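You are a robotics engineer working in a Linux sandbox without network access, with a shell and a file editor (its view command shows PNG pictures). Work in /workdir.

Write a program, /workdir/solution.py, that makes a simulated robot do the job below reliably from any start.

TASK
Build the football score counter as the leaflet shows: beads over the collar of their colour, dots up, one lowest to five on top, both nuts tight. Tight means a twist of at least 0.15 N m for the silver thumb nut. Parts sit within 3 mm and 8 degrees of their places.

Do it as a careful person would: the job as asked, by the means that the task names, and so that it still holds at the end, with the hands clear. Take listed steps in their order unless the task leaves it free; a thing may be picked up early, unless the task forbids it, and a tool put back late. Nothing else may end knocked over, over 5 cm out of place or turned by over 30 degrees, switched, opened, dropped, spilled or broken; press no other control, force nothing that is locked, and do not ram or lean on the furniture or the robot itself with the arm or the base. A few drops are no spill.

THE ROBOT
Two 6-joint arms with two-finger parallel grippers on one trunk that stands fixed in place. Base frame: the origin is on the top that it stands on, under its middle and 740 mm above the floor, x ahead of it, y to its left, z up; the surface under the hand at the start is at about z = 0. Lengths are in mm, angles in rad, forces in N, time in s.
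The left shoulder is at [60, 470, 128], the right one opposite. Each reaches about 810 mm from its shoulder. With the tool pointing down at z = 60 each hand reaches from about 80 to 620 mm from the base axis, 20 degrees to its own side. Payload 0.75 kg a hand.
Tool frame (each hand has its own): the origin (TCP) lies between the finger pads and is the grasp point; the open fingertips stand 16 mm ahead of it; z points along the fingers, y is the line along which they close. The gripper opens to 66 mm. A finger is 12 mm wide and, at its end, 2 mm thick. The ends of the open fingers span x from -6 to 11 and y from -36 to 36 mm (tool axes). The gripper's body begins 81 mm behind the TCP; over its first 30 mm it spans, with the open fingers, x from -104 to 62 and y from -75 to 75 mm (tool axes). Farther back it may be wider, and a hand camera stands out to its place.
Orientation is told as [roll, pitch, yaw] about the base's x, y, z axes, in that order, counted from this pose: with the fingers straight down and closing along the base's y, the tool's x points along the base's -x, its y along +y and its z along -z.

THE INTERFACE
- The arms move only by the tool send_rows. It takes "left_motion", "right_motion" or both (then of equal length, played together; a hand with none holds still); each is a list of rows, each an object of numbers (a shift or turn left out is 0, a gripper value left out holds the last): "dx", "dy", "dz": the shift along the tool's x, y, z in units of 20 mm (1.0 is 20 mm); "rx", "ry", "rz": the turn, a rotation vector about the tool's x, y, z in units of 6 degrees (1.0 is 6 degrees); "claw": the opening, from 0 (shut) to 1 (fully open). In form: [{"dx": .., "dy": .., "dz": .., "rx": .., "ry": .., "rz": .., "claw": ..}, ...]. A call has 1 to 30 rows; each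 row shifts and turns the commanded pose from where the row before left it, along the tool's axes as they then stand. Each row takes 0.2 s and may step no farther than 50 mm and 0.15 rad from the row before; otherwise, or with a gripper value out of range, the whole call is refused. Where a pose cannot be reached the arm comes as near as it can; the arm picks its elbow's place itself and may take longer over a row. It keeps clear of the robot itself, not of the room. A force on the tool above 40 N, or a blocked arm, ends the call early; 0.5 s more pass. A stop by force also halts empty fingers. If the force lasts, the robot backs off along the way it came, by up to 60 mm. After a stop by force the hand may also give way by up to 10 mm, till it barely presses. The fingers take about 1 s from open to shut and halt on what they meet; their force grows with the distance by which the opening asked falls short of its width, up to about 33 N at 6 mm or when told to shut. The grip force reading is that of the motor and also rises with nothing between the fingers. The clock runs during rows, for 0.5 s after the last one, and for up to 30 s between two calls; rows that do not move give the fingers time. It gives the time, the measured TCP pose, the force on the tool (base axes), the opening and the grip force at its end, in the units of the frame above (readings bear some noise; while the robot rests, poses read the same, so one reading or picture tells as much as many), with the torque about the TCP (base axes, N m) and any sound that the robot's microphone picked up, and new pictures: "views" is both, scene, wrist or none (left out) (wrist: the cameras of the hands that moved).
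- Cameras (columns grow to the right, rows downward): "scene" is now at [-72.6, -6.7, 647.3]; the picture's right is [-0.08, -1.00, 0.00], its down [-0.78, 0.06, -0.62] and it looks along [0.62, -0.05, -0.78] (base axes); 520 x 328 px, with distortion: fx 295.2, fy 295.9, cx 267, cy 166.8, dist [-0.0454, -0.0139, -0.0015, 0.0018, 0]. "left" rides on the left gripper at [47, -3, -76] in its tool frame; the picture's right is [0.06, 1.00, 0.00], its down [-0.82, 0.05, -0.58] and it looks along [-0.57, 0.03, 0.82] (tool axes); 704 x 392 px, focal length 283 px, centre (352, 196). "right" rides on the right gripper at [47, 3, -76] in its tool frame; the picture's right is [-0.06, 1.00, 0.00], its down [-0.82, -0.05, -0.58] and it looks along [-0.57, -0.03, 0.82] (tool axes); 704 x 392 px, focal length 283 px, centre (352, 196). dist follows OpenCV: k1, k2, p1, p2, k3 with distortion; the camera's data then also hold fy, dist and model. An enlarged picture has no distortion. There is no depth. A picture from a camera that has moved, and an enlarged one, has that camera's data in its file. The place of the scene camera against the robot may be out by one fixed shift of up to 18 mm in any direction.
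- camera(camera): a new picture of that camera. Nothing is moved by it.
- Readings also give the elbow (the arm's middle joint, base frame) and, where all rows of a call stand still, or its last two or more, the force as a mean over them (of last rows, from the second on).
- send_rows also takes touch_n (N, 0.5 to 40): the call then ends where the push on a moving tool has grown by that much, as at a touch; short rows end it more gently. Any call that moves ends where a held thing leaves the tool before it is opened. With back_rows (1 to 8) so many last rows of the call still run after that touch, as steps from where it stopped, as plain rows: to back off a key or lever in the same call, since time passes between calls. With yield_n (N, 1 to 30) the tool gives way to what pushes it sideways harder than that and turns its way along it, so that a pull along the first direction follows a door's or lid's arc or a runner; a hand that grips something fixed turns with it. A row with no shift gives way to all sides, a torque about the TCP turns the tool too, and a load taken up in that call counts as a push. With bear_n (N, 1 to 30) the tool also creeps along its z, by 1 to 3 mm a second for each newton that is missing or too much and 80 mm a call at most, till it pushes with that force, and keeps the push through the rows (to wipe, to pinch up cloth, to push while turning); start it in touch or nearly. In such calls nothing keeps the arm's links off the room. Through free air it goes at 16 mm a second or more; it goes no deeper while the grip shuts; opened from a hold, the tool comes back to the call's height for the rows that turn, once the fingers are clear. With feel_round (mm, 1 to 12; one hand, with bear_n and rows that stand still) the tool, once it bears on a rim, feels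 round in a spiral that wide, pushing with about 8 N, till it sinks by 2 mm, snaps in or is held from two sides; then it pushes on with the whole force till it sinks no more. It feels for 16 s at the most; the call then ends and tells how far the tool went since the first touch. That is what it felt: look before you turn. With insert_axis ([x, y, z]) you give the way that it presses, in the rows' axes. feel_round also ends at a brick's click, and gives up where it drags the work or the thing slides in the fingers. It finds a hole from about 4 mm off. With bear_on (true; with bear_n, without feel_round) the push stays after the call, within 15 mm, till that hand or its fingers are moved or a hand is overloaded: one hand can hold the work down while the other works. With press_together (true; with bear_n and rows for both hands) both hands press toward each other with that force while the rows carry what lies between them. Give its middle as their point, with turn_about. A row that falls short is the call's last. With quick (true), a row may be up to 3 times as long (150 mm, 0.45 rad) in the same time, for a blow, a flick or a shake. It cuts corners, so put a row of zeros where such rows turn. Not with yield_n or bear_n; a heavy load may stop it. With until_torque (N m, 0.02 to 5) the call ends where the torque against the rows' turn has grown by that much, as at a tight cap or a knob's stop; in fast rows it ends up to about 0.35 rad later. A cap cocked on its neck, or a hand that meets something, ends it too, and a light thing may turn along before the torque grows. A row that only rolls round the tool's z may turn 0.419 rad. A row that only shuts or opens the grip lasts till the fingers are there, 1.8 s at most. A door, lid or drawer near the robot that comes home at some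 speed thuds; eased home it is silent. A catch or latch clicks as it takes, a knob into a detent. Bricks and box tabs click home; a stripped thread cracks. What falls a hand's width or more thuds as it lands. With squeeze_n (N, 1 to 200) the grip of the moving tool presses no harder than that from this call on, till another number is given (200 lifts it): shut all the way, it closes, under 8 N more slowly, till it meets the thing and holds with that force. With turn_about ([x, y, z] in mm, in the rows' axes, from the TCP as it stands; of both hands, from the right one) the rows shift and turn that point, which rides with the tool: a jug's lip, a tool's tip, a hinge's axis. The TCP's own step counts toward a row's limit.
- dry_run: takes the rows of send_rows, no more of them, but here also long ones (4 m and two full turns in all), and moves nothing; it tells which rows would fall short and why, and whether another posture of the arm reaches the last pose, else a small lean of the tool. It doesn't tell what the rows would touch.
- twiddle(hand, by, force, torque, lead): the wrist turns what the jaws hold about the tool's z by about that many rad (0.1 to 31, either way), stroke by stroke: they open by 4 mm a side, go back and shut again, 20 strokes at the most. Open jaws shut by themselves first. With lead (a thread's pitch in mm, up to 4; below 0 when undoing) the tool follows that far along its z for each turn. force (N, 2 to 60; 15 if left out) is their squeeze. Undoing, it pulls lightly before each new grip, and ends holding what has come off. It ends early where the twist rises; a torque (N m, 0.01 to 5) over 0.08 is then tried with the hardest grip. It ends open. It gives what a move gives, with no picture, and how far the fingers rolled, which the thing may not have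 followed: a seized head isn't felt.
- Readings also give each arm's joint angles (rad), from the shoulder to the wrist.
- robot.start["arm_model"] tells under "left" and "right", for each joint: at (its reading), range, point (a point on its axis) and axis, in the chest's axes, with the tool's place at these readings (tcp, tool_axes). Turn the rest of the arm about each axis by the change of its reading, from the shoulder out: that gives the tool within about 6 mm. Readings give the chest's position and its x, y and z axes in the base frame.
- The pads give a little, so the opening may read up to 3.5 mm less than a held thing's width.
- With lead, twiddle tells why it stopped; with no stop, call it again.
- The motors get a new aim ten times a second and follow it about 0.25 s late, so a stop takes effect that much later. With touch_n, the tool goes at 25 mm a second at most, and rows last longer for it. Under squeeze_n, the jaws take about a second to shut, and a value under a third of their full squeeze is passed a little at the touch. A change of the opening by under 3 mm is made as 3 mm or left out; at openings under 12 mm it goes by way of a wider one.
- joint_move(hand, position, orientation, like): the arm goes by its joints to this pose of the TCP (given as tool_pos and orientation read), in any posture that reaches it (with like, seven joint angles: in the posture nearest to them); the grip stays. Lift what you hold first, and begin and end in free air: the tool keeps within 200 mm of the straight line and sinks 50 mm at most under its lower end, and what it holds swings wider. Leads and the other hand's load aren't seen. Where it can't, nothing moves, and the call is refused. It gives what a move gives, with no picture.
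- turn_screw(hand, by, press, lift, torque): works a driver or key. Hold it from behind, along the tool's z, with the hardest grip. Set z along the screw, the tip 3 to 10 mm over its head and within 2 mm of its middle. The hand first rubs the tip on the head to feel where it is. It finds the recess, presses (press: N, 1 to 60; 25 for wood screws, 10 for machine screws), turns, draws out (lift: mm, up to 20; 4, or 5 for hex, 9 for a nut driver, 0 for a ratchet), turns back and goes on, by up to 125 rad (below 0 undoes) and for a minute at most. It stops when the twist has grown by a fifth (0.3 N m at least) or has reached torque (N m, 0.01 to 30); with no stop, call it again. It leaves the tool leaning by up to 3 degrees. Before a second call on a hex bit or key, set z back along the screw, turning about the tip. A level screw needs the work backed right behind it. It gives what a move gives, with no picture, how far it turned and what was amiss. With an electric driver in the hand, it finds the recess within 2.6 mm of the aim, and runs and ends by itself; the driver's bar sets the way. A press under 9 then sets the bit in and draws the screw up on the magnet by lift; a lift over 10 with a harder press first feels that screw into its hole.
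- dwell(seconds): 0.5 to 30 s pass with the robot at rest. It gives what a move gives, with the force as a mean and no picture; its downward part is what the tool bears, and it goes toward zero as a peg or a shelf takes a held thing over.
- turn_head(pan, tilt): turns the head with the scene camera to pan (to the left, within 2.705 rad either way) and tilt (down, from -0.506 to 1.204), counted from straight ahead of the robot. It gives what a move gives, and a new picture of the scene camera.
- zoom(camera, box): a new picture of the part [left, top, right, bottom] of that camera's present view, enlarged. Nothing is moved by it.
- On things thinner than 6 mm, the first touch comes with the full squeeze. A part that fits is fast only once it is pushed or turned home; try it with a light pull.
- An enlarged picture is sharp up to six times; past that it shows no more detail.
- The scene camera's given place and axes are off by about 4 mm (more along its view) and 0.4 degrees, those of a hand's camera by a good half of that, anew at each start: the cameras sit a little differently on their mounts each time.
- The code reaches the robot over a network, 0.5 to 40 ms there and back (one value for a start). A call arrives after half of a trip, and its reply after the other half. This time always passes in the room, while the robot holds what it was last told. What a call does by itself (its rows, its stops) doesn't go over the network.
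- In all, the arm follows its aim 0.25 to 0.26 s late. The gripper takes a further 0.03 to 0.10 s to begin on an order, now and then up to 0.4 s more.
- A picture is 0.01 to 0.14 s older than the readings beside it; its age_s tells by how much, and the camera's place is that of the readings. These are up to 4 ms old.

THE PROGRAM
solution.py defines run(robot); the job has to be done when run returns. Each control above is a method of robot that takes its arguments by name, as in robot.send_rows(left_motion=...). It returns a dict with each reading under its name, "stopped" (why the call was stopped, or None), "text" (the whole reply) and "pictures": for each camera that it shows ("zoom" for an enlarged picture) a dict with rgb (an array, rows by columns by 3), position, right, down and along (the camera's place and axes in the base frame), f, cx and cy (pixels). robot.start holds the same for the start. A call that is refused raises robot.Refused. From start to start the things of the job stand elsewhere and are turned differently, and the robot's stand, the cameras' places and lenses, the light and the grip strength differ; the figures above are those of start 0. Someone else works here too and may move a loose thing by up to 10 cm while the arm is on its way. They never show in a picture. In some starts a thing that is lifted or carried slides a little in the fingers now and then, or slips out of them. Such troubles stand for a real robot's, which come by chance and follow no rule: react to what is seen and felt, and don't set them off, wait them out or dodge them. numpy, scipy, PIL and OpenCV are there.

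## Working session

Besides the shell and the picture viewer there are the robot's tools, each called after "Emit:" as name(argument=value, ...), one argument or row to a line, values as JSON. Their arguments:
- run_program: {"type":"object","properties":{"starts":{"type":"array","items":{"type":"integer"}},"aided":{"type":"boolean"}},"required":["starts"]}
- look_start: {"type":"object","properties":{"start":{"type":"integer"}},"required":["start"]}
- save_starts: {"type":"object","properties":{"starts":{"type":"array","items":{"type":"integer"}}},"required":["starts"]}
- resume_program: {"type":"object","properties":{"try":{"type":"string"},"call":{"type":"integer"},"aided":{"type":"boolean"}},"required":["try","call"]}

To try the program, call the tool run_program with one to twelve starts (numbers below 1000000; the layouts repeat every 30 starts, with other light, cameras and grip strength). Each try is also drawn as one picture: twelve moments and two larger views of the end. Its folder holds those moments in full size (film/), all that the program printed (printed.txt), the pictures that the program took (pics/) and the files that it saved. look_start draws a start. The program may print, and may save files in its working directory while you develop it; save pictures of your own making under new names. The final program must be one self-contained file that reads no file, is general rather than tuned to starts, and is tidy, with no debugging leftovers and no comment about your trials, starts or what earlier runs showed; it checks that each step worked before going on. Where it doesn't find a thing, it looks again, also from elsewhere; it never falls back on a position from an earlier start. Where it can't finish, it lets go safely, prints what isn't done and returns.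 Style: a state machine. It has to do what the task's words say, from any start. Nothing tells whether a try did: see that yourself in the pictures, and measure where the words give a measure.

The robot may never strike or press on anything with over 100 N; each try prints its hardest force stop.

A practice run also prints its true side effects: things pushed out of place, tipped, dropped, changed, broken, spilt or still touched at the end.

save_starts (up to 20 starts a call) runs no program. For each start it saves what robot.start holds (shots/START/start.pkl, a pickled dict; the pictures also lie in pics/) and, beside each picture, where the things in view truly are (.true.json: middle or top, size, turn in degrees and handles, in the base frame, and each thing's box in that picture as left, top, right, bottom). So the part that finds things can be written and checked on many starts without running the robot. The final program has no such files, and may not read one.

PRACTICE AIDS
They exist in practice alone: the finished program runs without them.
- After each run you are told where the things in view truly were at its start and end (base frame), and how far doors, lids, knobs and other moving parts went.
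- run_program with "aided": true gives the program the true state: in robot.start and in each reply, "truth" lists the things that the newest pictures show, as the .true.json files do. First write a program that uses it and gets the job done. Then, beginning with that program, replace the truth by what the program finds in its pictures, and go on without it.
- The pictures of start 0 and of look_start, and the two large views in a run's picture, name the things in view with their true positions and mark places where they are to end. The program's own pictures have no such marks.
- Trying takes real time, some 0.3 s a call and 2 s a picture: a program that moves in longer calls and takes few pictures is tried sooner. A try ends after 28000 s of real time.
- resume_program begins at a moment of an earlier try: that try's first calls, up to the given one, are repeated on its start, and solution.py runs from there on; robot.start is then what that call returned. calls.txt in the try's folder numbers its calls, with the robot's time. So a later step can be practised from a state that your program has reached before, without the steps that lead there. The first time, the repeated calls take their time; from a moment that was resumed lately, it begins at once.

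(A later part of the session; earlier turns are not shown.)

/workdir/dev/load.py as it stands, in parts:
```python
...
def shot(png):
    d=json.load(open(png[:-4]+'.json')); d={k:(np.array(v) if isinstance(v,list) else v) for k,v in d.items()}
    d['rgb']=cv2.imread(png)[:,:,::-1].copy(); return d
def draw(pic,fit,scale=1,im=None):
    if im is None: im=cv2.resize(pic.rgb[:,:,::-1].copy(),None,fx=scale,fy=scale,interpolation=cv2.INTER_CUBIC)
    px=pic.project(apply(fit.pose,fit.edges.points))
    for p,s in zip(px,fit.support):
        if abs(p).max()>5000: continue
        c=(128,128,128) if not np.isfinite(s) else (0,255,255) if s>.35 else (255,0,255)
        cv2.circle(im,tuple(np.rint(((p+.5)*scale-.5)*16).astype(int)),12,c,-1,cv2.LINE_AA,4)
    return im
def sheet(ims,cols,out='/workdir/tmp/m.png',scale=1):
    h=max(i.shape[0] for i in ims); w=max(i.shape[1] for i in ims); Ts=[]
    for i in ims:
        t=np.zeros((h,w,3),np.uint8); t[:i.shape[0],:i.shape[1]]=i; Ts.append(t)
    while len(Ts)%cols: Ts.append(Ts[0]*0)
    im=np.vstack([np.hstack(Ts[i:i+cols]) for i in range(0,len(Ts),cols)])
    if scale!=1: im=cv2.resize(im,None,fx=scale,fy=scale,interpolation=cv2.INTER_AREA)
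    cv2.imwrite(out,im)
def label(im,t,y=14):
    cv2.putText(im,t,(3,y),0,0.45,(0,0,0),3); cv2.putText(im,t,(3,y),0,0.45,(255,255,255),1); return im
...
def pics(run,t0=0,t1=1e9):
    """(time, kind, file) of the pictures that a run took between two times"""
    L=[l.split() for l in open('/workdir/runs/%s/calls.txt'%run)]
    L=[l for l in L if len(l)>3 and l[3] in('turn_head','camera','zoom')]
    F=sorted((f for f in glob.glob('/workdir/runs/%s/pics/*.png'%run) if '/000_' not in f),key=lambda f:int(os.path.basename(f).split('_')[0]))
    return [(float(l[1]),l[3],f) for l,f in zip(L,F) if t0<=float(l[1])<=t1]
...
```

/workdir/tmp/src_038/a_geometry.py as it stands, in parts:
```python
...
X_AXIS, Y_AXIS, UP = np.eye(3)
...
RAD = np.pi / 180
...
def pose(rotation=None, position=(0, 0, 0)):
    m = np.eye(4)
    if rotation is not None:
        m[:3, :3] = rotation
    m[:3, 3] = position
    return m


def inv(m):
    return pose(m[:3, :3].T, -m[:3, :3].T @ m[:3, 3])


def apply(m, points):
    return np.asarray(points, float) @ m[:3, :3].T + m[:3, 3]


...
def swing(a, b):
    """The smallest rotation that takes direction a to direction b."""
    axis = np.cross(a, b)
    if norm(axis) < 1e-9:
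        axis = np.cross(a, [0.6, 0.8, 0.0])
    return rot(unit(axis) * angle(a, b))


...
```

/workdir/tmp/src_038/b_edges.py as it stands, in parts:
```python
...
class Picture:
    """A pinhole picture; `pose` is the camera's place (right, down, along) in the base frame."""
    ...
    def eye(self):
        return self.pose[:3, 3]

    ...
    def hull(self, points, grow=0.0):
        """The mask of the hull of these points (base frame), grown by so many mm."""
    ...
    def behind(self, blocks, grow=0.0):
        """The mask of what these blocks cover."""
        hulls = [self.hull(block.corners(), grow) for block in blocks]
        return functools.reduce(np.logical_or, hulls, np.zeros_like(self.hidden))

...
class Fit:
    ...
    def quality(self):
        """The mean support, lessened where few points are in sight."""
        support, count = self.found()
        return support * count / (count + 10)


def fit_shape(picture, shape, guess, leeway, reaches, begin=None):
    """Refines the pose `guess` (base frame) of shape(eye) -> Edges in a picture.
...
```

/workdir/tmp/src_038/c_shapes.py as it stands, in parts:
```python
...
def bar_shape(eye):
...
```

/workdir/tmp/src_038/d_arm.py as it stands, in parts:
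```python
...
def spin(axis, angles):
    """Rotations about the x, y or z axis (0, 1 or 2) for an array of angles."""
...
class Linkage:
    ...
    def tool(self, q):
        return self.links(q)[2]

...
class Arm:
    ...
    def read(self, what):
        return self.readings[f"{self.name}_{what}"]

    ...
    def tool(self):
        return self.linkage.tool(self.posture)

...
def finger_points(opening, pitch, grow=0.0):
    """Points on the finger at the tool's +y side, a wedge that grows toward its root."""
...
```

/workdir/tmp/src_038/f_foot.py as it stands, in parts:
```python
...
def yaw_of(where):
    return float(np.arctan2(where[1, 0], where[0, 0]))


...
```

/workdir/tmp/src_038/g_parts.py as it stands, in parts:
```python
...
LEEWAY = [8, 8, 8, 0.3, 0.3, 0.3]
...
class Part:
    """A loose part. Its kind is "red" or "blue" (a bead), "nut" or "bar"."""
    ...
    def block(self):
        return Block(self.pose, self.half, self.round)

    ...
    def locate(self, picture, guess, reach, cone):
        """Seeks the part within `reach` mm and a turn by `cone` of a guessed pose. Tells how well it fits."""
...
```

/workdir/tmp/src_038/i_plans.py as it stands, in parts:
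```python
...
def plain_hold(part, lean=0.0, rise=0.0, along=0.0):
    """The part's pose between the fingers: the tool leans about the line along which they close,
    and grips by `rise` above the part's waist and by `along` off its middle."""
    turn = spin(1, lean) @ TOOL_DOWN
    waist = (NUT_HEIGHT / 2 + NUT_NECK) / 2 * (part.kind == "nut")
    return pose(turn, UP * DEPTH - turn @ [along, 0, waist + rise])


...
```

View /workdir/tmp/m.png

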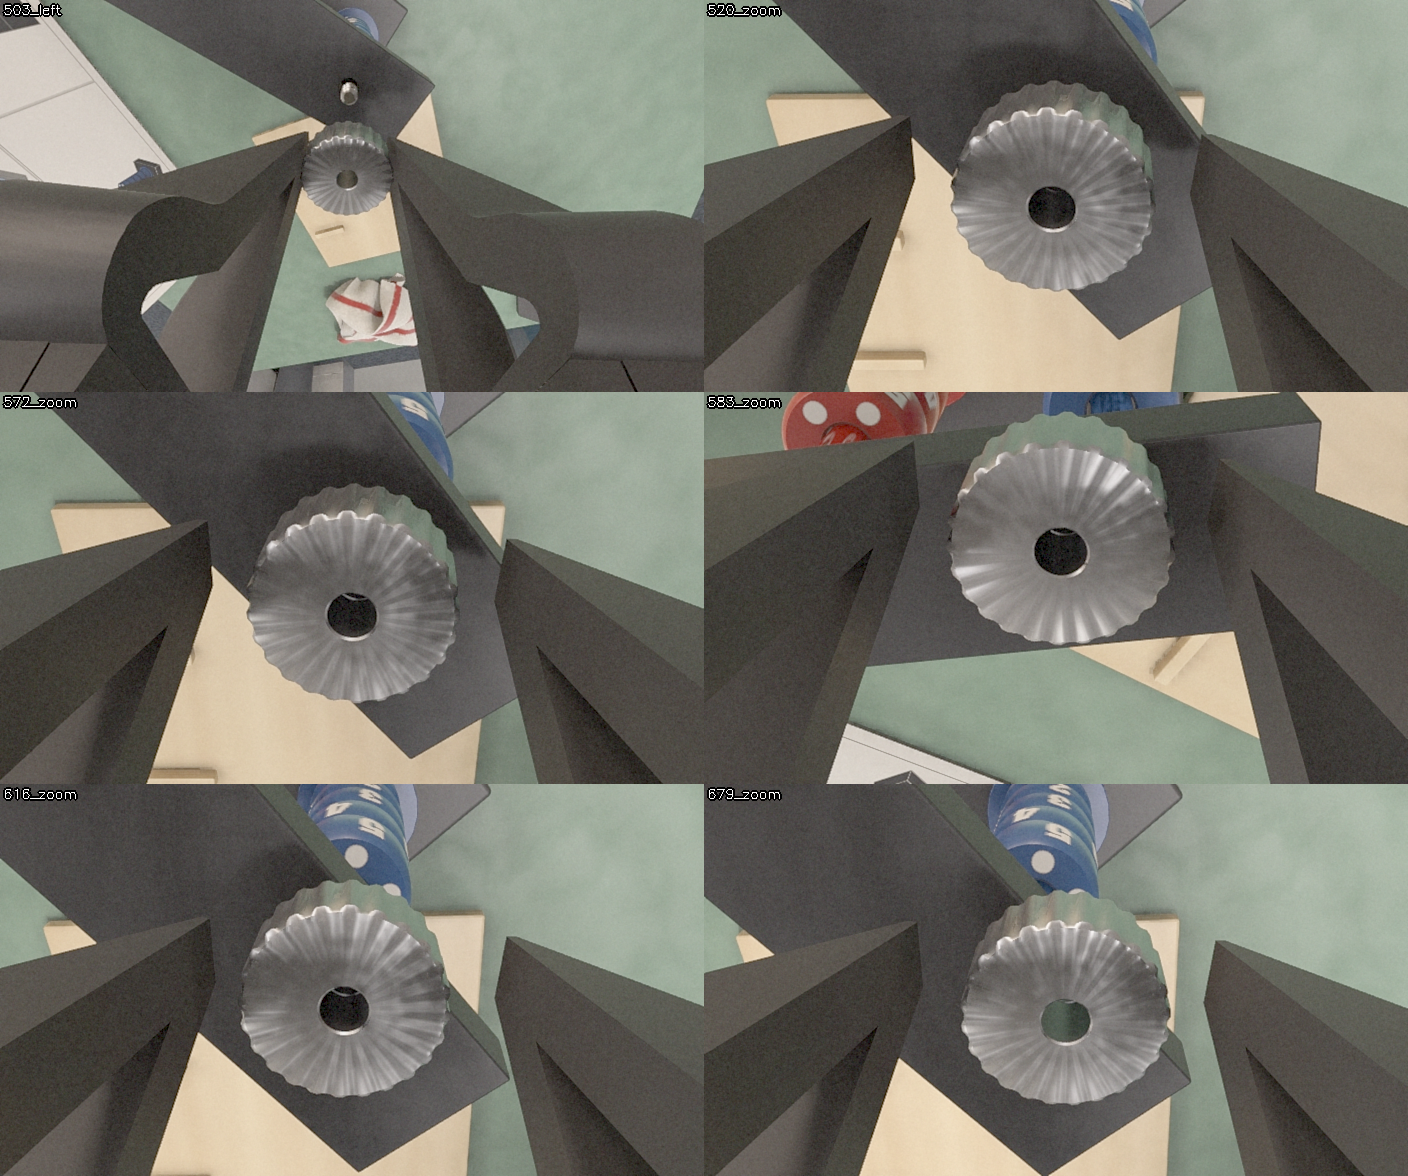

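```bash
cd /workdir && cat > tmp/t26.py <<'EOF'
exec(open('/workdir/dev/load.py').read())
def log(*a,**k): pass
run=sys.argv[1]; side=sys.argv[2]; t0,t1=float(sys.argv[3]),float(sys.argv[4]); yaw=float(sys.argv[5])
cam=np.array([47,-3 if side=='left' else 3,-76.]); s=1 if side=='left' else -1
R=Rotation.from_matrix(np.array([[.06*s,1,0],[-.82,.05*s,-.58],[-.57,.03*s,.82]]).T).as_matrix(); lens=pose(R,cam)
ims=[]
for t,k,f in pics(run,t0,t1):
    p=Picture(shot(f)); tool=p.pose@inv(lens)
    if k!='zoom' or p.eye[2]>400: continue
    for sg in (-1,1): p.hidden|=p.hull(apply(tool,finger_points(42,80,2.0)*[1,sg,1]),0.7)
    nut=Part('nut',None); q=nut.locate(p,tool@plain_hold(nut),6,0.45); fn=fit_shape(p,functools.partial(nut_shape,ribs=True),nut.pose,LEEWAY,[3])
    p.hidden|=p.behind([nut.block()],1); p._grain={}
    best=None
    for dy in range(-30,31,10):
      for dz in (-17,-22):
        g=pose(swing(UP,nut.pose[:3,2])@spin(2,(yaw+dy)*RAD),nut.centre)@pose(None,[-32,0,dz])
        sh=lambda eye: bar_shape(eye)
        fit=fit_shape(p,sh,g,[8,8,3,.03,.03,.3],[40,20,10,5,3])
        if best is None or fit.quality()>best.quality(): best=fit
    print(t,os.path.basename(f),'q %.2f'%q,nut.centre,'tilt %.1f'%(nut.tilt/RAD),'in tool',apply(inv(tool),nut.centre),'| bar q %.2f'%best.quality(),'yaw %.0f'%(yaw_of(best.pose)/RAD),'nut in bar',apply(inv(best.pose),nut.centre))
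    ims.append(label(draw(p,best,im=draw(p,fn)),'%.0f'%t))
sheet(ims,4,scale=.55)
EOF
python tmp/t26.py 038_start429 left 570 800 126
```

```text
574.0 520_zoom.png q 0.74 [288.56  13.5  196.34] tilt 4.7 in tool [ 1.99 -1.67 11.06] | bar q 0.48 yaw 127 nut in bar [23.11 -1.06 16.36]
591.3 532_zoom.png q 0.75 [287.84  13.26 196.56] tilt 3.9 in tool [ 2.34 -2.04  8.32] | bar q 0.54 yaw 126 nut in bar [22.74 -0.4  16.29]
609.5 543_zoom.png q 0.74 [288.93  13.31 196.48] tilt 4.5 in tool [ 1.64 -2.63 11.68] | bar q 0.49 yaw 127 nut in bar [23.07 -1.17 16.29]
625.4 553_zoom.png q 0.73 [288.23  13.57 196.59] tilt 4.8 in tool [ 1.24 -1.98 12.21] | bar q 0.50 yaw 127 nut in bar [23.59 -0.68 16.27]
641.3 562_zoom.png q 0.73 [288.49  12.54 196.53] tilt 3.8 in tool [ 1.84 -2.14 12.2 ] | bar q 0.43 yaw 126 nut in bar [31.42 -0.6  16.18]
658.5 572_zoom.png q 0.72 [287.94  12.06 196.64] tilt 4.4 in tool [ 1.99 -1.87 10.94] | bar q 0.38 yaw 127 nut in bar [31.56  0.97 16.16]
669.9 583_zoom.png q 0.75 [275.97   7.61 197.08] tilt 0.4 in tool [ 2.39 -2.23  6.38] | bar q 0.23 yaw 139 nut in bar [32.47 -1.74 17.1 ]
670.0 584_zoom.png q 0.74 [276.01   7.58 197.18] tilt 0.5 in tool [ 2.41 -2.24  6.38] | bar q 0.19 yaw 160 nut in bar [32.16 -2.01 17.47]
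699.2 616_zoom.png q 0.78 [277.94   7.71 196.94] tilt 1.1 in tool [ 2.33 -3.52 10.53] | bar q 0.21 yaw 126 nut in bar [24.84  1.11 16.1 ]
715.0 625_zoom.png q 0.76 [279.11   8.11 196.79] tilt 1.0 in tool [ 1.76 -2.63 11.42] | bar q 0.25 yaw 123 nut in bar [24.56  2.31 16.  ]
730.7 635_zoom.png q 0.75 [279.51   8.63 196.86] tilt 1.0 in tool [ 2.71 -1.29 10.3 ] | bar q 0.20 yaw 111 nut in bar [21.19  3.09 18.29]
744.1 641_zoom.png q 0.78 [280.1    8.99 196.6 ] tilt 1.6 in tool [ 2.25 -3.56  9.69] | bar q 0.27 yaw 124 nut in bar [24.49  1.77 16.53]
754.2 650_zoom.png q 0.51 [271.4    7.34 196.88] tilt 3.3 in tool [ 2.34 -2.23 10.35] | bar q 0.16 yaw 149 nut in bar [30.92 -5.86 17.91]
781.3 679_zoom.png q 0.74 [272.12   8.61 196.3 ] tilt 2.8 in tool [ 1.2  -1.76 11.55] | bar q 0.24 yaw 128 nut in bar [27.07  4.03 17.93]
795.5 688_zoom.png q 0.69 [271.83  12.61 196.15] tilt 2.6 in tool [ 1.12 -2.22 11.65] | bar q 0.11 yaw 148 nut in bar [31.96 -3.74 22.1 ]
```

```bash
cd /workdir && python tmp/t26.py 038_start429 left 925 1130 126 | cut -c1-175; python - <<'EOF'
exec(open('/workdir/dev/load.py').read())
for t,k,f in pics('038_start429',500,560)+pics('038_start429',925,970):
    d=json.load(open(f[:-4]+'.json'))
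    if d['position'][2]<500: print(t,os.path.basename(f),np.array(d['position']),np.array(d['along']))
EOF
```

```text
932.0 796_zoom.png q 0.07 [285.97 211.87  77.38] tilt 7.8 in tool [-1.67 -3.3   8.98] | bar q 0.12 yaw 159 nut in bar [35.86 -4.07 22.14]
934.0 798_zoom.png q 0.67 [282.75 213.02  22.61] tilt 2.3 in tool [ 1.65 -2.6  24.9 ] | bar q 0.01 yaw 136 nut in bar [31.98  2.67 16.06]
939.7 803_zoom.png q 0.49 [281.95 214.51  66.56] tilt 2.0 in tool [-0.04 -2.01  7.6 ] | bar q 0.32 yaw 148 nut in bar [31.94 -5.03 22.1 ]
945.8 806_zoom.png q 0.59 [266.35  45.38 258.74] tilt 2.5 in tool [-0.12 -2.02  7.57] | bar q 0.18 yaw 90 nut in bar [28.85  3.11 21.71]
965.7 821_zoom.png q 0.74 [281.07  22.32 201.36] tilt 3.1 in tool [ 1.89 -1.12  7.24] | bar q 0.53 yaw 127 nut in bar [32.08  0.38 21.26]
980.9 828_zoom.png q 0.74 [280.97  22.03 200.64] tilt 3.1 in tool [ 1.37 -2.09 10.1 ] | bar q 0.55 yaw 126 nut in bar [32.02  0.39 20.62]
995.7 834_zoom.png q 0.74 [281.27  22.09 199.83] tilt 3.0 in tool [ 1.44 -2.39 11.84] | bar q 0.53 yaw 126 nut in bar [32.54  0.34 19.43]
1014.6 843_zoom.png q 0.74 [280.65  22.38 199.06] tilt 3.1 in tool [ 2.06 -2.4  11.8 ] | bar q 0.56 yaw 125 nut in bar [32.24  0.37 18.63]
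1030.8 853_zoom.png q 0.73 [280.61  22.15 198.24] tilt 3.1 in tool [ 1.78 -1.32 10.8 ] | bar q 0.55 yaw 126 nut in bar [32.62  0.34 17.63]
1046.2 859_zoom.png q 0.76 [279.94  22.53 197.53] tilt 3.0 in tool [ 2.5  -1.85 12.15] | bar q 0.59 yaw 124 nut in bar [32.8   0.34 16.69]
1063.6 868_zoom.png q 0.77 [280.03  22.54 196.53] tilt 3.1 in tool [ 1.48 -1.15 12.74] | bar q 0.58 yaw 124 nut in bar [32.34  0.38 16.16]
1076.6 877_zoom.png q 0.65 [276.61  25.3  196.02] tilt 2.8 in tool [ 0.52 -2.1   8.17] | bar q 0.36 yaw 124 nut in bar [31.98  0.72 16.07]
1104.8 905_zoom.png q 0.00 [176.4  145.91 228.12] tilt 25.8 in tool [ 1.68 -5.66 13.45] | bar q 0.01 yaw 98 nut in bar [30.71 -0.1  21.9 ]
1107.2 906_zoom.png q 0.00 [176.06 146.12 227.91] tilt 25.8 in tool [ 1.68 -5.66 13.46] | bar q 0.00 yaw 99 nut in bar [32. -0. 17.]
1112.2 909_zoom.png q 0.00 [303.58 329.49 228.75] tilt 7.4 in tool [-4.37 -3.47 10.16] | bar q 0.00 yaw 96 nut in bar [32.  0. 17.]
1125.6 917_zoom.png q 0.00 [ 300.71 -339.22  224.37] tilt 4.7 in tool [-4.12  3.7  10.05] | bar q 0.00 yaw 96 nut in bar [32. -0. 17.]
1128.2 918_zoom.png q 0.00 [ 300.22 -339.59  224.09] tilt 4.6 in tool [-4.12  3.69 10.05] | bar q 0.00 yaw 96 nut in bar [32.  0. 17.]
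501.8 456_left.png [449.1 153.2 142.8] [ 0.12 -0.75 -0.65]
503.7 458_left.png [450.5 144.8 106.8] [ 0.13 -0.75 -0.65]
509.5 463_left.png [449.9 139.8 129.4] [ 0.12 -0.76 -0.64]
514.1 466_left.png [321.3  44.4 296.7] [ 0.47 -0.6  -0.65]
514.2 467_left.png [321.1  44.2 295.6] [ 0.47 -0.6  -0.65]
537.0 492_zoom.png [380.  235.1 162.5] [ 0.28 -0.53 -0.8 ]
539.0 494_zoom.png [379.5 233.8 122.7] [ 0.29 -0.54 -0.79]
544.7 499_zoom.png [377.5 232.3 147.4] [ 0.28 -0.54 -0.8 ]
552.1 502_zoom.png [276.6 -11.5 300.5] [ 0.2   0.5  -0.84]
552.3 503_left.png [276.6 -11.5 300.5] [ 0.2   0.5  -0.84]
932.0 796_zoom.png [254.5 252.6 160.7] [ 0.4  -0.45 -0.8 ]
934.0 798_zoom.png [252.7 251.2 122. ] [ 0.4  -0.44 -0.8 ]
939.7 803_zoom.png [250.3 252.2 148.9] [ 0.4  -0.44 -0.8 ]
945.8 806_zoom.png [228.8  23.2 344.2] [ 0.45  0.29 -0.84]
946.0 807_left.png [228.8  23.1 344.2] [ 0.45  0.29 -0.84]
965.7 821_zoom.png [279.3 -19.3 286.4] [ 0.02  0.54 -0.84]
```

```bash
cd /workdir && wc -l src/*.py && cat src/k_job.py
```

```text
   103 src/a_geometry.py
   278 src/b_edges.py
   128 src/c_shapes.py
   339 src/d_arm.py
   148 src/e_room.py
   109 src/f_foot.py
   134 src/g_parts.py
   203 src/h_survey.py
   405 src/i_plans.py
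   157 src/j_skills.py
   463 src/k_job.py
  2467 total

# ---------------------------------------------------------------- the job

MOST_SETBACKS = 12    # in any one step


class State(enum.Enum):
    """The states of the job; each is handled by the method of Job that has its name."""

    LOOK_AROUND, CALIBRATE, SURVEY, SHIFT_FOOT, FIND_PART, CHOOSE_GRASP, PICK = range(7)
    LAY_DOWN, AIM, THREAD, START_NUT, REACH_NUT, RUN_DOWN, TIGHTEN, RECOVER, GIVE_UP, END = range(7, 17)


class Job:
    def __init__(self, robot):
        readings = {key: value for key, value in robot.start.items() if key != "pictures"}
        self.arms = [Arm(robot, name, readings) for name in ("left", "right")]
        self.head, self.room = Head(robot), Room(self.arms)
        self.view, self.calibrated = None, False
        self.arm, self.plan = self.arms[0], None    # the arm at work, and what it is to do
        self.unchecked, self.released = None, False    # a part that was taken up, and whether it was put on
        self.origin = None    # how to put that part back where it was taken
        self.nut, self.strokes, self.tight = None, 0, []
        self.setbacks, self.misses = 0, 0
        self.passed = collections.deque(maxlen=6)    # places at which the wanted part was lately sought in vain

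    def run(self):
        state, why = State.LOOK_AROUND, "it does not get on"
        while state is not State.END:
            log(round(self.arm.readings["time_s"]), state.name)  # DEV
            try:
                state = getattr(self, state.name.lower())()
            except (Trouble, self.arm.robot.Refused) as trouble:
                log("TROUBLE", round(self.arm.readings["time_s"]), state.name, self.wanted(), trouble)  # DEV
                self.setbacks, why = self.setbacks + 1, trouble
                state = State.END if state is State.GIVE_UP else State.RECOVER
            if self.setbacks > MOST_SETBACKS and state in (State.RECOVER, State.FIND_PART, State.SHIFT_FOOT):
                state = State.GIVE_UP
        left = self.left_to_do()
        print(f"Not done ({why}): {', '.join(left)}." if left else "The counter is built and both nuts are tight.")

    # ---- what is to be done

    def wanted(self):
        """The part that the leaflet asks for next."""
        colour = min(RODS, key=self.room.stacks.get)
        if self.room.stacks[colour] < 5:
            return Part(colour, None, self.room.stacks[colour] + 1)
        return Part("nut" if self.room.barred else "bar", None)

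    def left_to_do(self):
        beads = [f"{colour} bead {dots}" for dots in range(1, 6) for colour in RODS if dots > self.room.stacks[colour]]
        nuts = [f"a tight nut on the {colour} rod" for colour in RODS if colour not in self.tight]
        return beads + ["the end bar"] * (not self.room.barred) + nuts

    def step_done(self):
        self.setbacks, self.misses, self.unchecked = 0, 0, None
        self.passed.clear()
        for arm in self.arms:
            arm.failed = []

    # ---- looking

    def see_foot(self, leeway):
        """Parks the arms and views the table. Gives an enlarged picture of the foot, and its pose in that."""
        for arm in self.arms:
            park(self.room, arm)
        self.head.turn((0.0, 0.25, -0.25)[self.misses % 3])
        self.view = self.head.top_view()
        for guess in (lambda: self.room.foot, lambda: self.view.foot_guess(self.room.stacks)):
            guess = guess()
            if guess is not None:
                picture = self.head.look(guess[:3, 3] + 85 * UP, 230)
                fit = fit_foot(picture, self.room.foot_shape, guess, [12, 12, leeway, 0.01, 0.01, 0.1])
                log("  scene foot", gap(guess, fit.pose)[:3], gap(guess, fit.pose)[3:] / RAD, np.array([fit.found(g)[0] for g in ("tip", "rod", "box", "collar")]))  # DEV
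                if min(fit.found("box")[0], fit.found("collar")[0]) > 0.5:
                    return picture, fit.pose
        self.misses += 1
        raise Trouble("the foot is not to be seen")

    def viewpoints(self):
        """Views of the table, each with the means to enlarge it: the head's, then the hands' from several places."""
        yield self.view, self.head.look
        behind = self.room.foot[:3, 3] + 110 * unit(self.room.foot[:3, 3])
        for self.arm in sorted(self.arms, key=lambda arm: norm(behind - arm.linkage.shoulder)):
            side = np.sign(self.arm.linkage.shoulder[1])
            for target in (behind, (200, 60 * side, 0), (380, 300 * side, 0)):
                postures = view_postures(self.arm, np.array(target, float), self.room.blocks(self.arm), 340)
                if len(postures):
                    costs = strain(self.arm, postures) - 0.03 * self.arm.linkage.tool(postures)[:, 2, 3]
                    travel(self.arm, postures[costs.argmin()], self.room.blocks(self.arm), opening=FULL_OPENING)
                    yield TopView([self.arm.look()]), self.arm.look
            park(self.room, self.arm)

    def look_around(self):
        """Finds the foot and what stands about, well enough for the arms to come near."""
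        self.room.foot = None
        _, foot = self.see_foot(15)
        self.head.shift[2] -= foot[2, 3]
        self.room.foot, self.view = standing(*foot[:2, 3], yaw_of(foot)), self.head.top_view()
        self.room.take_in(self.view)
        return State.CALIBRATE

    def calibrate(self):
        """Learns the faults of the arms and of all cameras by looking at the foot from many sides."""
        room, sightings, first = self.room, [], self.room.foot
        for arm in self.arms:
            arm.faults = FAULTS_MEAN.copy()
        for self.arm in self.arms:
            arm = self.arm
            blocks = room.blocks(arm) + [post(room.rod(colour), 25, 0, ROD_TOP + 15) for colour in RODS]
            distance = 260 + 12 * (self.setbacks % 3)
            for posture in varied(view_postures(arm, room.foot[:3, 3] + 70 * UP, blocks, distance), 5):
                with contextlib.suppress(Blocked):
                    travel(arm, posture, blocks, 28)
                    picture = arm.look()
                    guess = aim_at_collars(picture, room.foot)
                    fit = fit_foot(picture, room.foot_shape, guess, [20, 20, 20, 0.05, 0.05, 0.1])
                    log("  view", arm.name, fit.quality())  # DEV
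                    if fit.quality() > 0.45:
                        sightings.append(Sighting(arm, picture, fit))
                        room.foot, off = solve_faults(self.arms, sightings, room.foot)
            if sum(sighting.arm is arm for sighting in sightings) < max(4 - self.setbacks // 3, 1) or off.max() > 4:
                raise Trouble(f"the {arm.name} hand's camera does not show the foot as expected")
            park(room, arm)
        picture = self.head.look(first[:3, 3] + 85 * UP, 230)
        fit = fit_foot(picture, room.foot_shape, first, [12, 12, 3, 0.01, 0.01, 0.1])
        if fit.quality() < 0.5 or norm(gap(first, fit.pose)[:2]) > 3:
            raise Trouble("the foot has been moved")
        self.head.shift += apply(room.foot, FOOT_HEIGHT * UP) - apply(fit.pose, FOOT_HEIGHT * UP)
        log("  off", off, "shift", self.head.shift, "foot", room.foot[:2, 3], yaw_of(room.foot) / RAD)  # DEV
        for arm in self.arms:
            arm.linkage.limits[:, 0] = arm.faults[0] - SWIVEL, arm.faults[0] + SWIVEL
        self.calibrated = True
        self.step_done()
        return State.SURVEY

    def survey(self):
        """Looks the table over, checks the last step, and decides what comes next."""
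        room = self.room
        room.part = None
        picture, foot = self.see_foot(1.5)
        seen = standing(*apply(foot, FOOT_HEIGHT * UP)[:2], yaw_of(foot))
        if norm(gap(room.foot, seen) * [1, 1, 0, 0, 0, 80]) > 2.5:
            room.foot = seen
        room.take_in(self.view)
        log("  at", room.foot[:2, 3], yaw_of(room.foot) / RAD, "over", overreach(room, room.foot))  # DEV
        if self.arm.part:
            return State.AIM
        self.check(picture, foot)
        if not self.left_to_do():
            return State.END
        untouched = not any(room.stacks.values()) and not self.setbacks
        if (untouched and overreach(room, room.foot) > 0) or not can_finish(room):
            return State.SHIFT_FOOT
        return State.REACH_NUT if len(room.nuts) > len(self.tight) else State.FIND_PART

    def check(self, picture, foot):
        """Takes note of whether the part last taken up sits on the counter."""
        room, kind = self.room, self.unchecked and self.unchecked.kind
        if kind in RODS:
            shows = next_bead_shows(room, picture, foot, kind)
            if self.released if shows is None else shows:
                room.stacks[kind] += 1
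                self.step_done()
        elif kind == "bar":
            room.barred = seat_error(self.head, self.unchecked, foot @ pose(None, SEATED_BAR * UP)) < 10
            if room.barred:
                self.step_done()
        elif kind == "nut":
            seats = {colour: foot @ pose(None, RODS[colour] + SEATED_NUT * UP) for colour in RODS}
            room.nuts = [c for c in RODS if c in self.tight or seat_error(self.head, Part("nut", None), seats[c]) < 12]

    def find_part(self):
        """Seeks the wanted part, from one viewpoint after another."""
        wanted = self.wanted()
        for view, look in self.viewpoints():
            self.room.part = search(self.room, view, look, wanted, self.passed, self.misses % 2)
            if self.room.part:
                straightened(self.room.part)
                self.room.take_in(self.view)
                park(self.room, self.arm)
                return State.CHOOSE_GRASP
        self.misses, self.setbacks = self.misses + 1, self.setbacks + 2
        self.passed.clear()
        raise Trouble(f"{wanted} is not to be seen")

    # ---- taking parts

    def choose_grasp(self):
        """Takes the part so that it can be put on, or else so that it can be laid down better.
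        Where it cannot be handed across, the foot is to come to the arm that can take it."""
        room, part = self.room, self.room.part
        options = grasps(room, part, self.arms)
        self.plan = direct_grasp(room, part, options)
        if options and not self.plan:
            self.plan, able = relay_grasp(room, part, options), able_arms(room, part.kind)
            if all(option.arm not in able for option in options) and not room.barred and self.setbacks % 3 < 2:
                if not (self.plan and best_laying(room, self.plan.arm, part, self.plan.hold)[1]):
                    room.wish = options[0].arm, RODS.get(part.kind, np.zeros(3))
                    return State.SHIFT_FOOT
        if not self.plan:
            self.passed.append(part.centre)
            raise Trouble(f"{part} cannot be taken where it lies")
        if self.plan.arm is not self.arm:
            park(room, self.arm)
        self.arm = self.plan.arm
        log("  plan", room.part, room.part.centre, "tilt", room.part.tilt / RAD, self.arm.name, "cost", self.plan.cost, "hold", self.plan.hold[:3, 3], self.plan.hold[:3, 2] / RAD)  # DEV
        return State.PICK

    def pick(self):
        """Comes down on the part, looking twice on the way, grips it and lifts it."""
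        room, arm, part, tool = self.room, self.arm, self.room.part, self.plan.tool
        planned, dots, posture = part.pose, part.dots, arm.linkage.posture(tool)
        arm.failed.append(posture)
        hover = arm.linkage.posture(backed(tool, HOVER))
        travel(arm, hover, room.blocks(arm), opening=part.width + SPARE, then=[posture])
        for reach, back in ((18, 16), (6, 0)):
            if not look_closely(arm, part, reach) or part.dots not in (dots, self.wanted().dots):
                self.passed.append(planned[:3, 3])
                raise Trouble(f"{self.wanted()} is not where it was seen")
            straightened(part)
            if back and (norm(part.centre - planned[:3, 3]) > 12 or angle(part.pose[:3, 2], planned[:3, 2]) > 0.25
                         or part.dots != dots) and self.setbacks < 6:
                self.setbacks += 1
                arm.failed.pop()
                return State.CHOOSE_GRASP
            tool = nearest_turn(round_about(part.pose, self.plan.hold, 360 if part.round else 2), tool)
            arm.way_out = backed(tool, HOVER)
            arm.glide(backed(tool, back), 60 if back else 30)
        miss = gap(arm.tool, tool)[:3]  # DEV
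        arm.trim(tool)
        log("  miss", miss, gap(arm.tool, tool)[:3])  # DEV
        arm.grip(0)
        if not arm.holds(part):
            raise Trouble(f"the fingers have missed {part}")
        arm.part, arm.hold, arm.way_out = part, inv(arm.tool) @ part.pose, moved(arm.tool, LIFT * UP)
        room.part, self.unchecked, self.released = None, part, False
        self.origin = self.plan._replace(tool=moved(arm.tool, 2 * UP))
        arm.glide(arm.way_out)
        arm.way_out = None
        regauge(arm)
        arm.failed.pop()
        return State.AIM

    def lay_down(self):
        """Lays the held part on a bare spot, from where it can be taken better, or else back where it was."""
        room, arm = self.room, self.arm
        self.setbacks += 1
        laying = best_laying(room, arm, arm.part, arm.hold)[0] or self.origin
        log("  lay", arm.part, laying.tool[:3, 3], "tilt", angle((laying.tool @ arm.hold)[:3, 2], UP) / RAD, "tool", angle(laying.tool[:3, 2], -UP) / RAD, laying.cost)  # DEV
        posture, above = arm.linkage.posture([laying.tool, moved(laying.tool, LIFT * UP)])
        arm.failed.append(posture)
        travel(arm, above, room.blocks(arm), then=[posture])
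        arm.way_out = moved(laying.tool, LIFT * UP)
        arm.glide(laying.tool, 35)
        arm.trim(laying.tool)
        arm.let_go(arm.part.width + SPARE)
        arm.glide(backed(laying.tool, HOVER))
        arm.way_out, self.unchecked = None, None
        arm.failed.pop()
        rise(room, arm)
        return State.SURVEY

    # ---- putting parts on

    def aim(self):
        """Carries the held part over its rod, where it measures both anew."""
        room, arm, part = self.room, self.arm, self.arm.part
        fitting = best_fitting(room, arm, part, arm.hold) if part.dots == self.wanted().dots else None
        if not fitting or len(arm.failed) % 4 == 3:
            return State.LAY_DOWN
        posture, colours = arm.linkage.posture(fitting.tool), [fitting.colour] if part.round else list(RODS)
        arm.failed.append(posture)
        rise(room, arm)
        sights = sight_postures(room, arm, colours, posture)[self.setbacks % 3::3]
        for sight, least in zip(sights, (0.5, 0.45, 0.3)):
            travel(arm, sight, room.blocks(arm))
            regauge(arm)
            picture = arm.look()
            arm.cover(picture, part=True)
            if sight_foot(room, picture, colours, least):
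                break
        else:
            raise Trouble("the rod is not where it was seen")
        arm.failed.pop()
        if not best_fitting(room, arm, part, arm.hold):
            return State.LAY_DOWN
        self.plan = cheapest([fitting_on(room, arm, part, fitting.colour, arm.hold, posture)])
        if not self.plan:
            raise Trouble(f"{part} has slid in the fingers")
        arm.failed.append(posture)
        log("  fit", self.plan.colour, "cost", self.plan.cost, "lowest", self.plan.lowest, arm.linkage.posture(self.plan.tool))  # DEV
        travel(arm, arm.linkage.posture(self.over(ROD_TOP + 14)), room.blocks(arm), 12,
               then=arm.linkage.posture([self.over(self.plan.lowest)]))
        arm.way_out = self.over(ROD_TOP + 14)
        arm.glide(self.over(ROD_TOP + 3), 30)
        miss = (arm.tool @ arm.hold - self.plan.tool @ arm.hold)[:2, 3]
        log("  over", miss)  # DEV
        if part.kind not in RODS or norm(miss) > 1.2:
            arm.settle(self.over(ROD_TOP + 3), apply(arm.hold, -part.half[2] * UP), 0.8 if part.kind in RODS else 0.5)
        return State.START_NUT if part.kind == "nut" else State.THREAD

    def over(self, level):
        """The tool's pose that has the underside of the held part at this height on its rod."""
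        return moved(self.plan.tool, UP * (level - ROD_TOP))

    def thread(self):
        """Slides a bead down its rod, or the bar onto the rods' shoulders, and lets go."""
        arm, part = self.arm, self.arm.part
        levels = (ROD_TOP - 14, SHOULDER - 14, self.plan.lowest + 1) if part.round else (ROD_TOP - 11, SHOULDER - 1)
        for level in levels:
            arm.glide(self.over(level), 25 if level > SHOULDER - 20 else 50)
            if underside(arm) > level + 2.5:
                arm.trim(self.over(level))
            log("  down", level, (arm.tool @ arm.hold - self.over(level) @ arm.hold)[:3, 3], arm.read("wrist_force"))  # DEV
            if underside(arm) > level + (6 if part.round else 4.5):
                raise Trouble(f"{part} does not go down")
        if not arm.holds(part):
            raise Trouble(f"{part} has left the fingers")
        arm.let_go(part.width + 10)
        self.released = True
        arm.glide(self.over(ROD_TOP + 22), 90)
        arm.way_out = None
        return State.SURVEY

    def start_nut(self):
        """Sets the nut on the thread and gives it a first turn."""
        room, arm = self.room, self.arm
        arm.glide(self.over(ROD_TOP - 4), 10)
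        if underside(arm) > ROD_TOP + 0.4:
            arm.trim(self.over(ROD_TOP - 4))
        if underside(arm) > ROD_TOP + 0.4 + 0.3 * self.setbacks:
            raise Trouble("the nut does not find the thread")
        log("  set", (arm.tool @ arm.hold - self.over(ROD_TOP) @ arm.hold)[:3, 3], arm.read("wrist_force"))  # DEV
        arm.roll(roll_range(room, arm, arm.tool)[1] - arm.posture[5], 0.18)
        log("  turned", (arm.tool @ arm.hold - self.over(ROD_TOP) @ arm.hold)[:3, 3], arm.read("wrist_force"))  # DEV
        self.nut, self.strokes = arm.part, 0
        self.nut.pose, arm.part, arm.way_out = arm.tool @ arm.hold, None, moved(arm.tool, 25 * UP)
        room.nuts.append(self.plan.colour)
        return State.RUN_DOWN

    def reach_nut(self):
        """Brings an open hand round a nut that is on its rod but not yet tight."""
        room, colour = self.room, next(c for c in self.room.nuts if c not in self.tight)
        self.nut, self.strokes = Part("nut", pose(None, room.rod(colour, SEATED_NUT + 4))), 0
        plans = {arm: fitting_on(room, arm, self.nut, colour, plain_hold(self.nut)) for arm in self.arms}
        self.arm = arm = min(plans, key=lambda a: plans[a].cost)
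        self.plan = plans[arm]
        if not np.isfinite(self.plan.cost):
            raise Trouble("the nut is out of reach")
        travel(arm, arm.linkage.posture(self.over(ROD_TOP + 14)), room.blocks(arm), opening=50)
        if not look_closely(arm, self.nut, 12):
            raise Trouble("the nut is not where it was seen")
        arm.way_out = arm.tool
        arm.glide(nearest_turn(round_about(pose(None, self.nut.centre), plain_hold(self.nut), 360), arm.tool), 25)
        return State.RUN_DOWN

    def run_down(self):
        """One stroke with a light grip; it ends early where the nut meets the bar."""
        room, arm = self.room, self.arm
        first, last = roll_range(room, arm, arm.tool)
        grip_nut(room, arm, self.plan.colour, self.nut, first, 10)
        self.strokes += last - first
        if self.strokes > 90:
            raise Trouble("the nut does not run down")
        stopped = arm.roll(last - arm.posture[5], 0.18, until_torque=0.08)
        log("  stroke to", arm.posture[5], stopped, arm.read("torque"))  # DEV
        arm.way_out = moved(arm.tool, 25 * UP)
        return State.TIGHTEN if stopped or self.strokes > 55 else State.RUN_DOWN

    def tighten(self):
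        """Turns the nut with the full grip till the twist shows that it is tight."""
        room, arm, colour = self.room, self.arm, self.plan.colour
        first, last = roll_range(room, arm, arm.tool)
        for press in (8, 13):
            grip_nut(room, arm, colour, self.nut, np.clip(arm.posture[5] - 0.3, first, last - 1.0), 200)
            twist = twist_home(arm, press) if self.nut.centre[2] < SEATED_NUT + 3 else 0.0
            if twist < 0.14:
                return State.RUN_DOWN
            if twist > TIGHT - 0.06:
                break
        if twist < 0.22:
            raise Trouble("the nut cannot be made tight")
        arm.synced = False
        arm.let_go(44)
        self.tight.append(colour)
        self.step_done()
        arm.glide(arm.way_out)
        arm.way_out = None
        return State.SURVEY

    def shift_foot(self):
        """Takes the foot by a rod, and slides it to where the hands can stand over both rods."""
        room = self.room
        self.setbacks += 1
        plan, room.wish = best_shift(room), None
        if not plan:
            if self.wanted().kind in RODS or can_finish(room):
                return State.FIND_PART
            raise Trouble("the foot cannot be brought within reach")
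        self.arm, arm, held = plan.arm, plan.arm, inv(room.foot) @ plan.tool
        log("  shift", plan.by[:2], gap(room.foot, dragged(room.foot, plan.colour, plan.by))[[0, 1, 5]], arm.name, plan.colour, plan.tool[:3, 3], "lean", angle(plan.tool[:3, 2], -UP) / RAD, plan.cost)  # DEV
        arm.failed.append(arm.linkage.posture(plan.tool))
        travel(arm, arm.linkage.posture(backed(plan.tool, HOVER)), room.blocks(arm), opening=36, then=arm.failed[-1:])
        fit = fit_foot(arm.look(), room.foot_shape, room.foot, [4, 4, 1, 0.004, 0.004, 0.04])
        log("  foot by", gap(room.foot, fit.pose), fit.found())  # DEV
        if fit.quality() < 0.4:
            raise Trouble("the foot is not where it was seen")
        room.foot = standing(*fit.pose[:2, 3], yaw_of(fit.pose))
        tool = room.foot @ held
        arm.way_out = backed(tool, HOVER)
        arm.glide(tool, 40)
        arm.trim(tool)
        arm.grip(0)
        if abs(arm.opening - 2 * ROD_RADIUS + 1) > 4:
            raise Trouble("the fingers have missed the rod")
        try:
            arm.glide(moved(tool, 3 * UP), 15)
            arm.glide(moved(tool, plan.by + 3 * UP), 25)
            arm.trim(moved(tool, plan.by + 3 * UP))
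            arm.glide(moved(tool, plan.by), 15)
        finally:
            log("  dragged", gap(tool, arm.tool)[:3], arm.read("wrist_force"))  # DEV
            room.foot, arm.way_out = dragged(room.foot, plan.colour, gap(tool, arm.tool)[:3]), backed(arm.tool, HOVER)
        arm.synced = False
        arm.let_go(36)
        arm.glide(arm.way_out)
        arm.way_out = None
        arm.failed.pop()
        rise(room, arm)
        return State.SURVEY

    # ---- when something has gone wrong

    def recover(self):
        """Frees the hand, so that the table can be looked over anew."""
        arm, way_out = self.arm, self.arm.way_out
        arm.synced = False
        arm.sync()
        if arm.part and not arm.holds(arm.part):
            arm.part = None
        if not arm.part:
            arm.let_go(max(arm.opening, 46))
        arm.way_out = None
        if way_out is not None:
            arm.glide(way_out, 40)
        rise(self.room, arm)
        return State.SURVEY if self.calibrated else State.LOOK_AROUND

    def give_up(self):
        """Lays down what is held, and takes the hands away."""
        for step in [self.recover, self.lay_down] * 4:
            with contextlib.suppress(Trouble, self.arm.robot.Refused):
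                if self.arm.part or step == self.recover:
                    step()
        for arm in self.arms:
            park(self.room, arm)
        return State.END


def run(robot):
    Job(robot).run()
```

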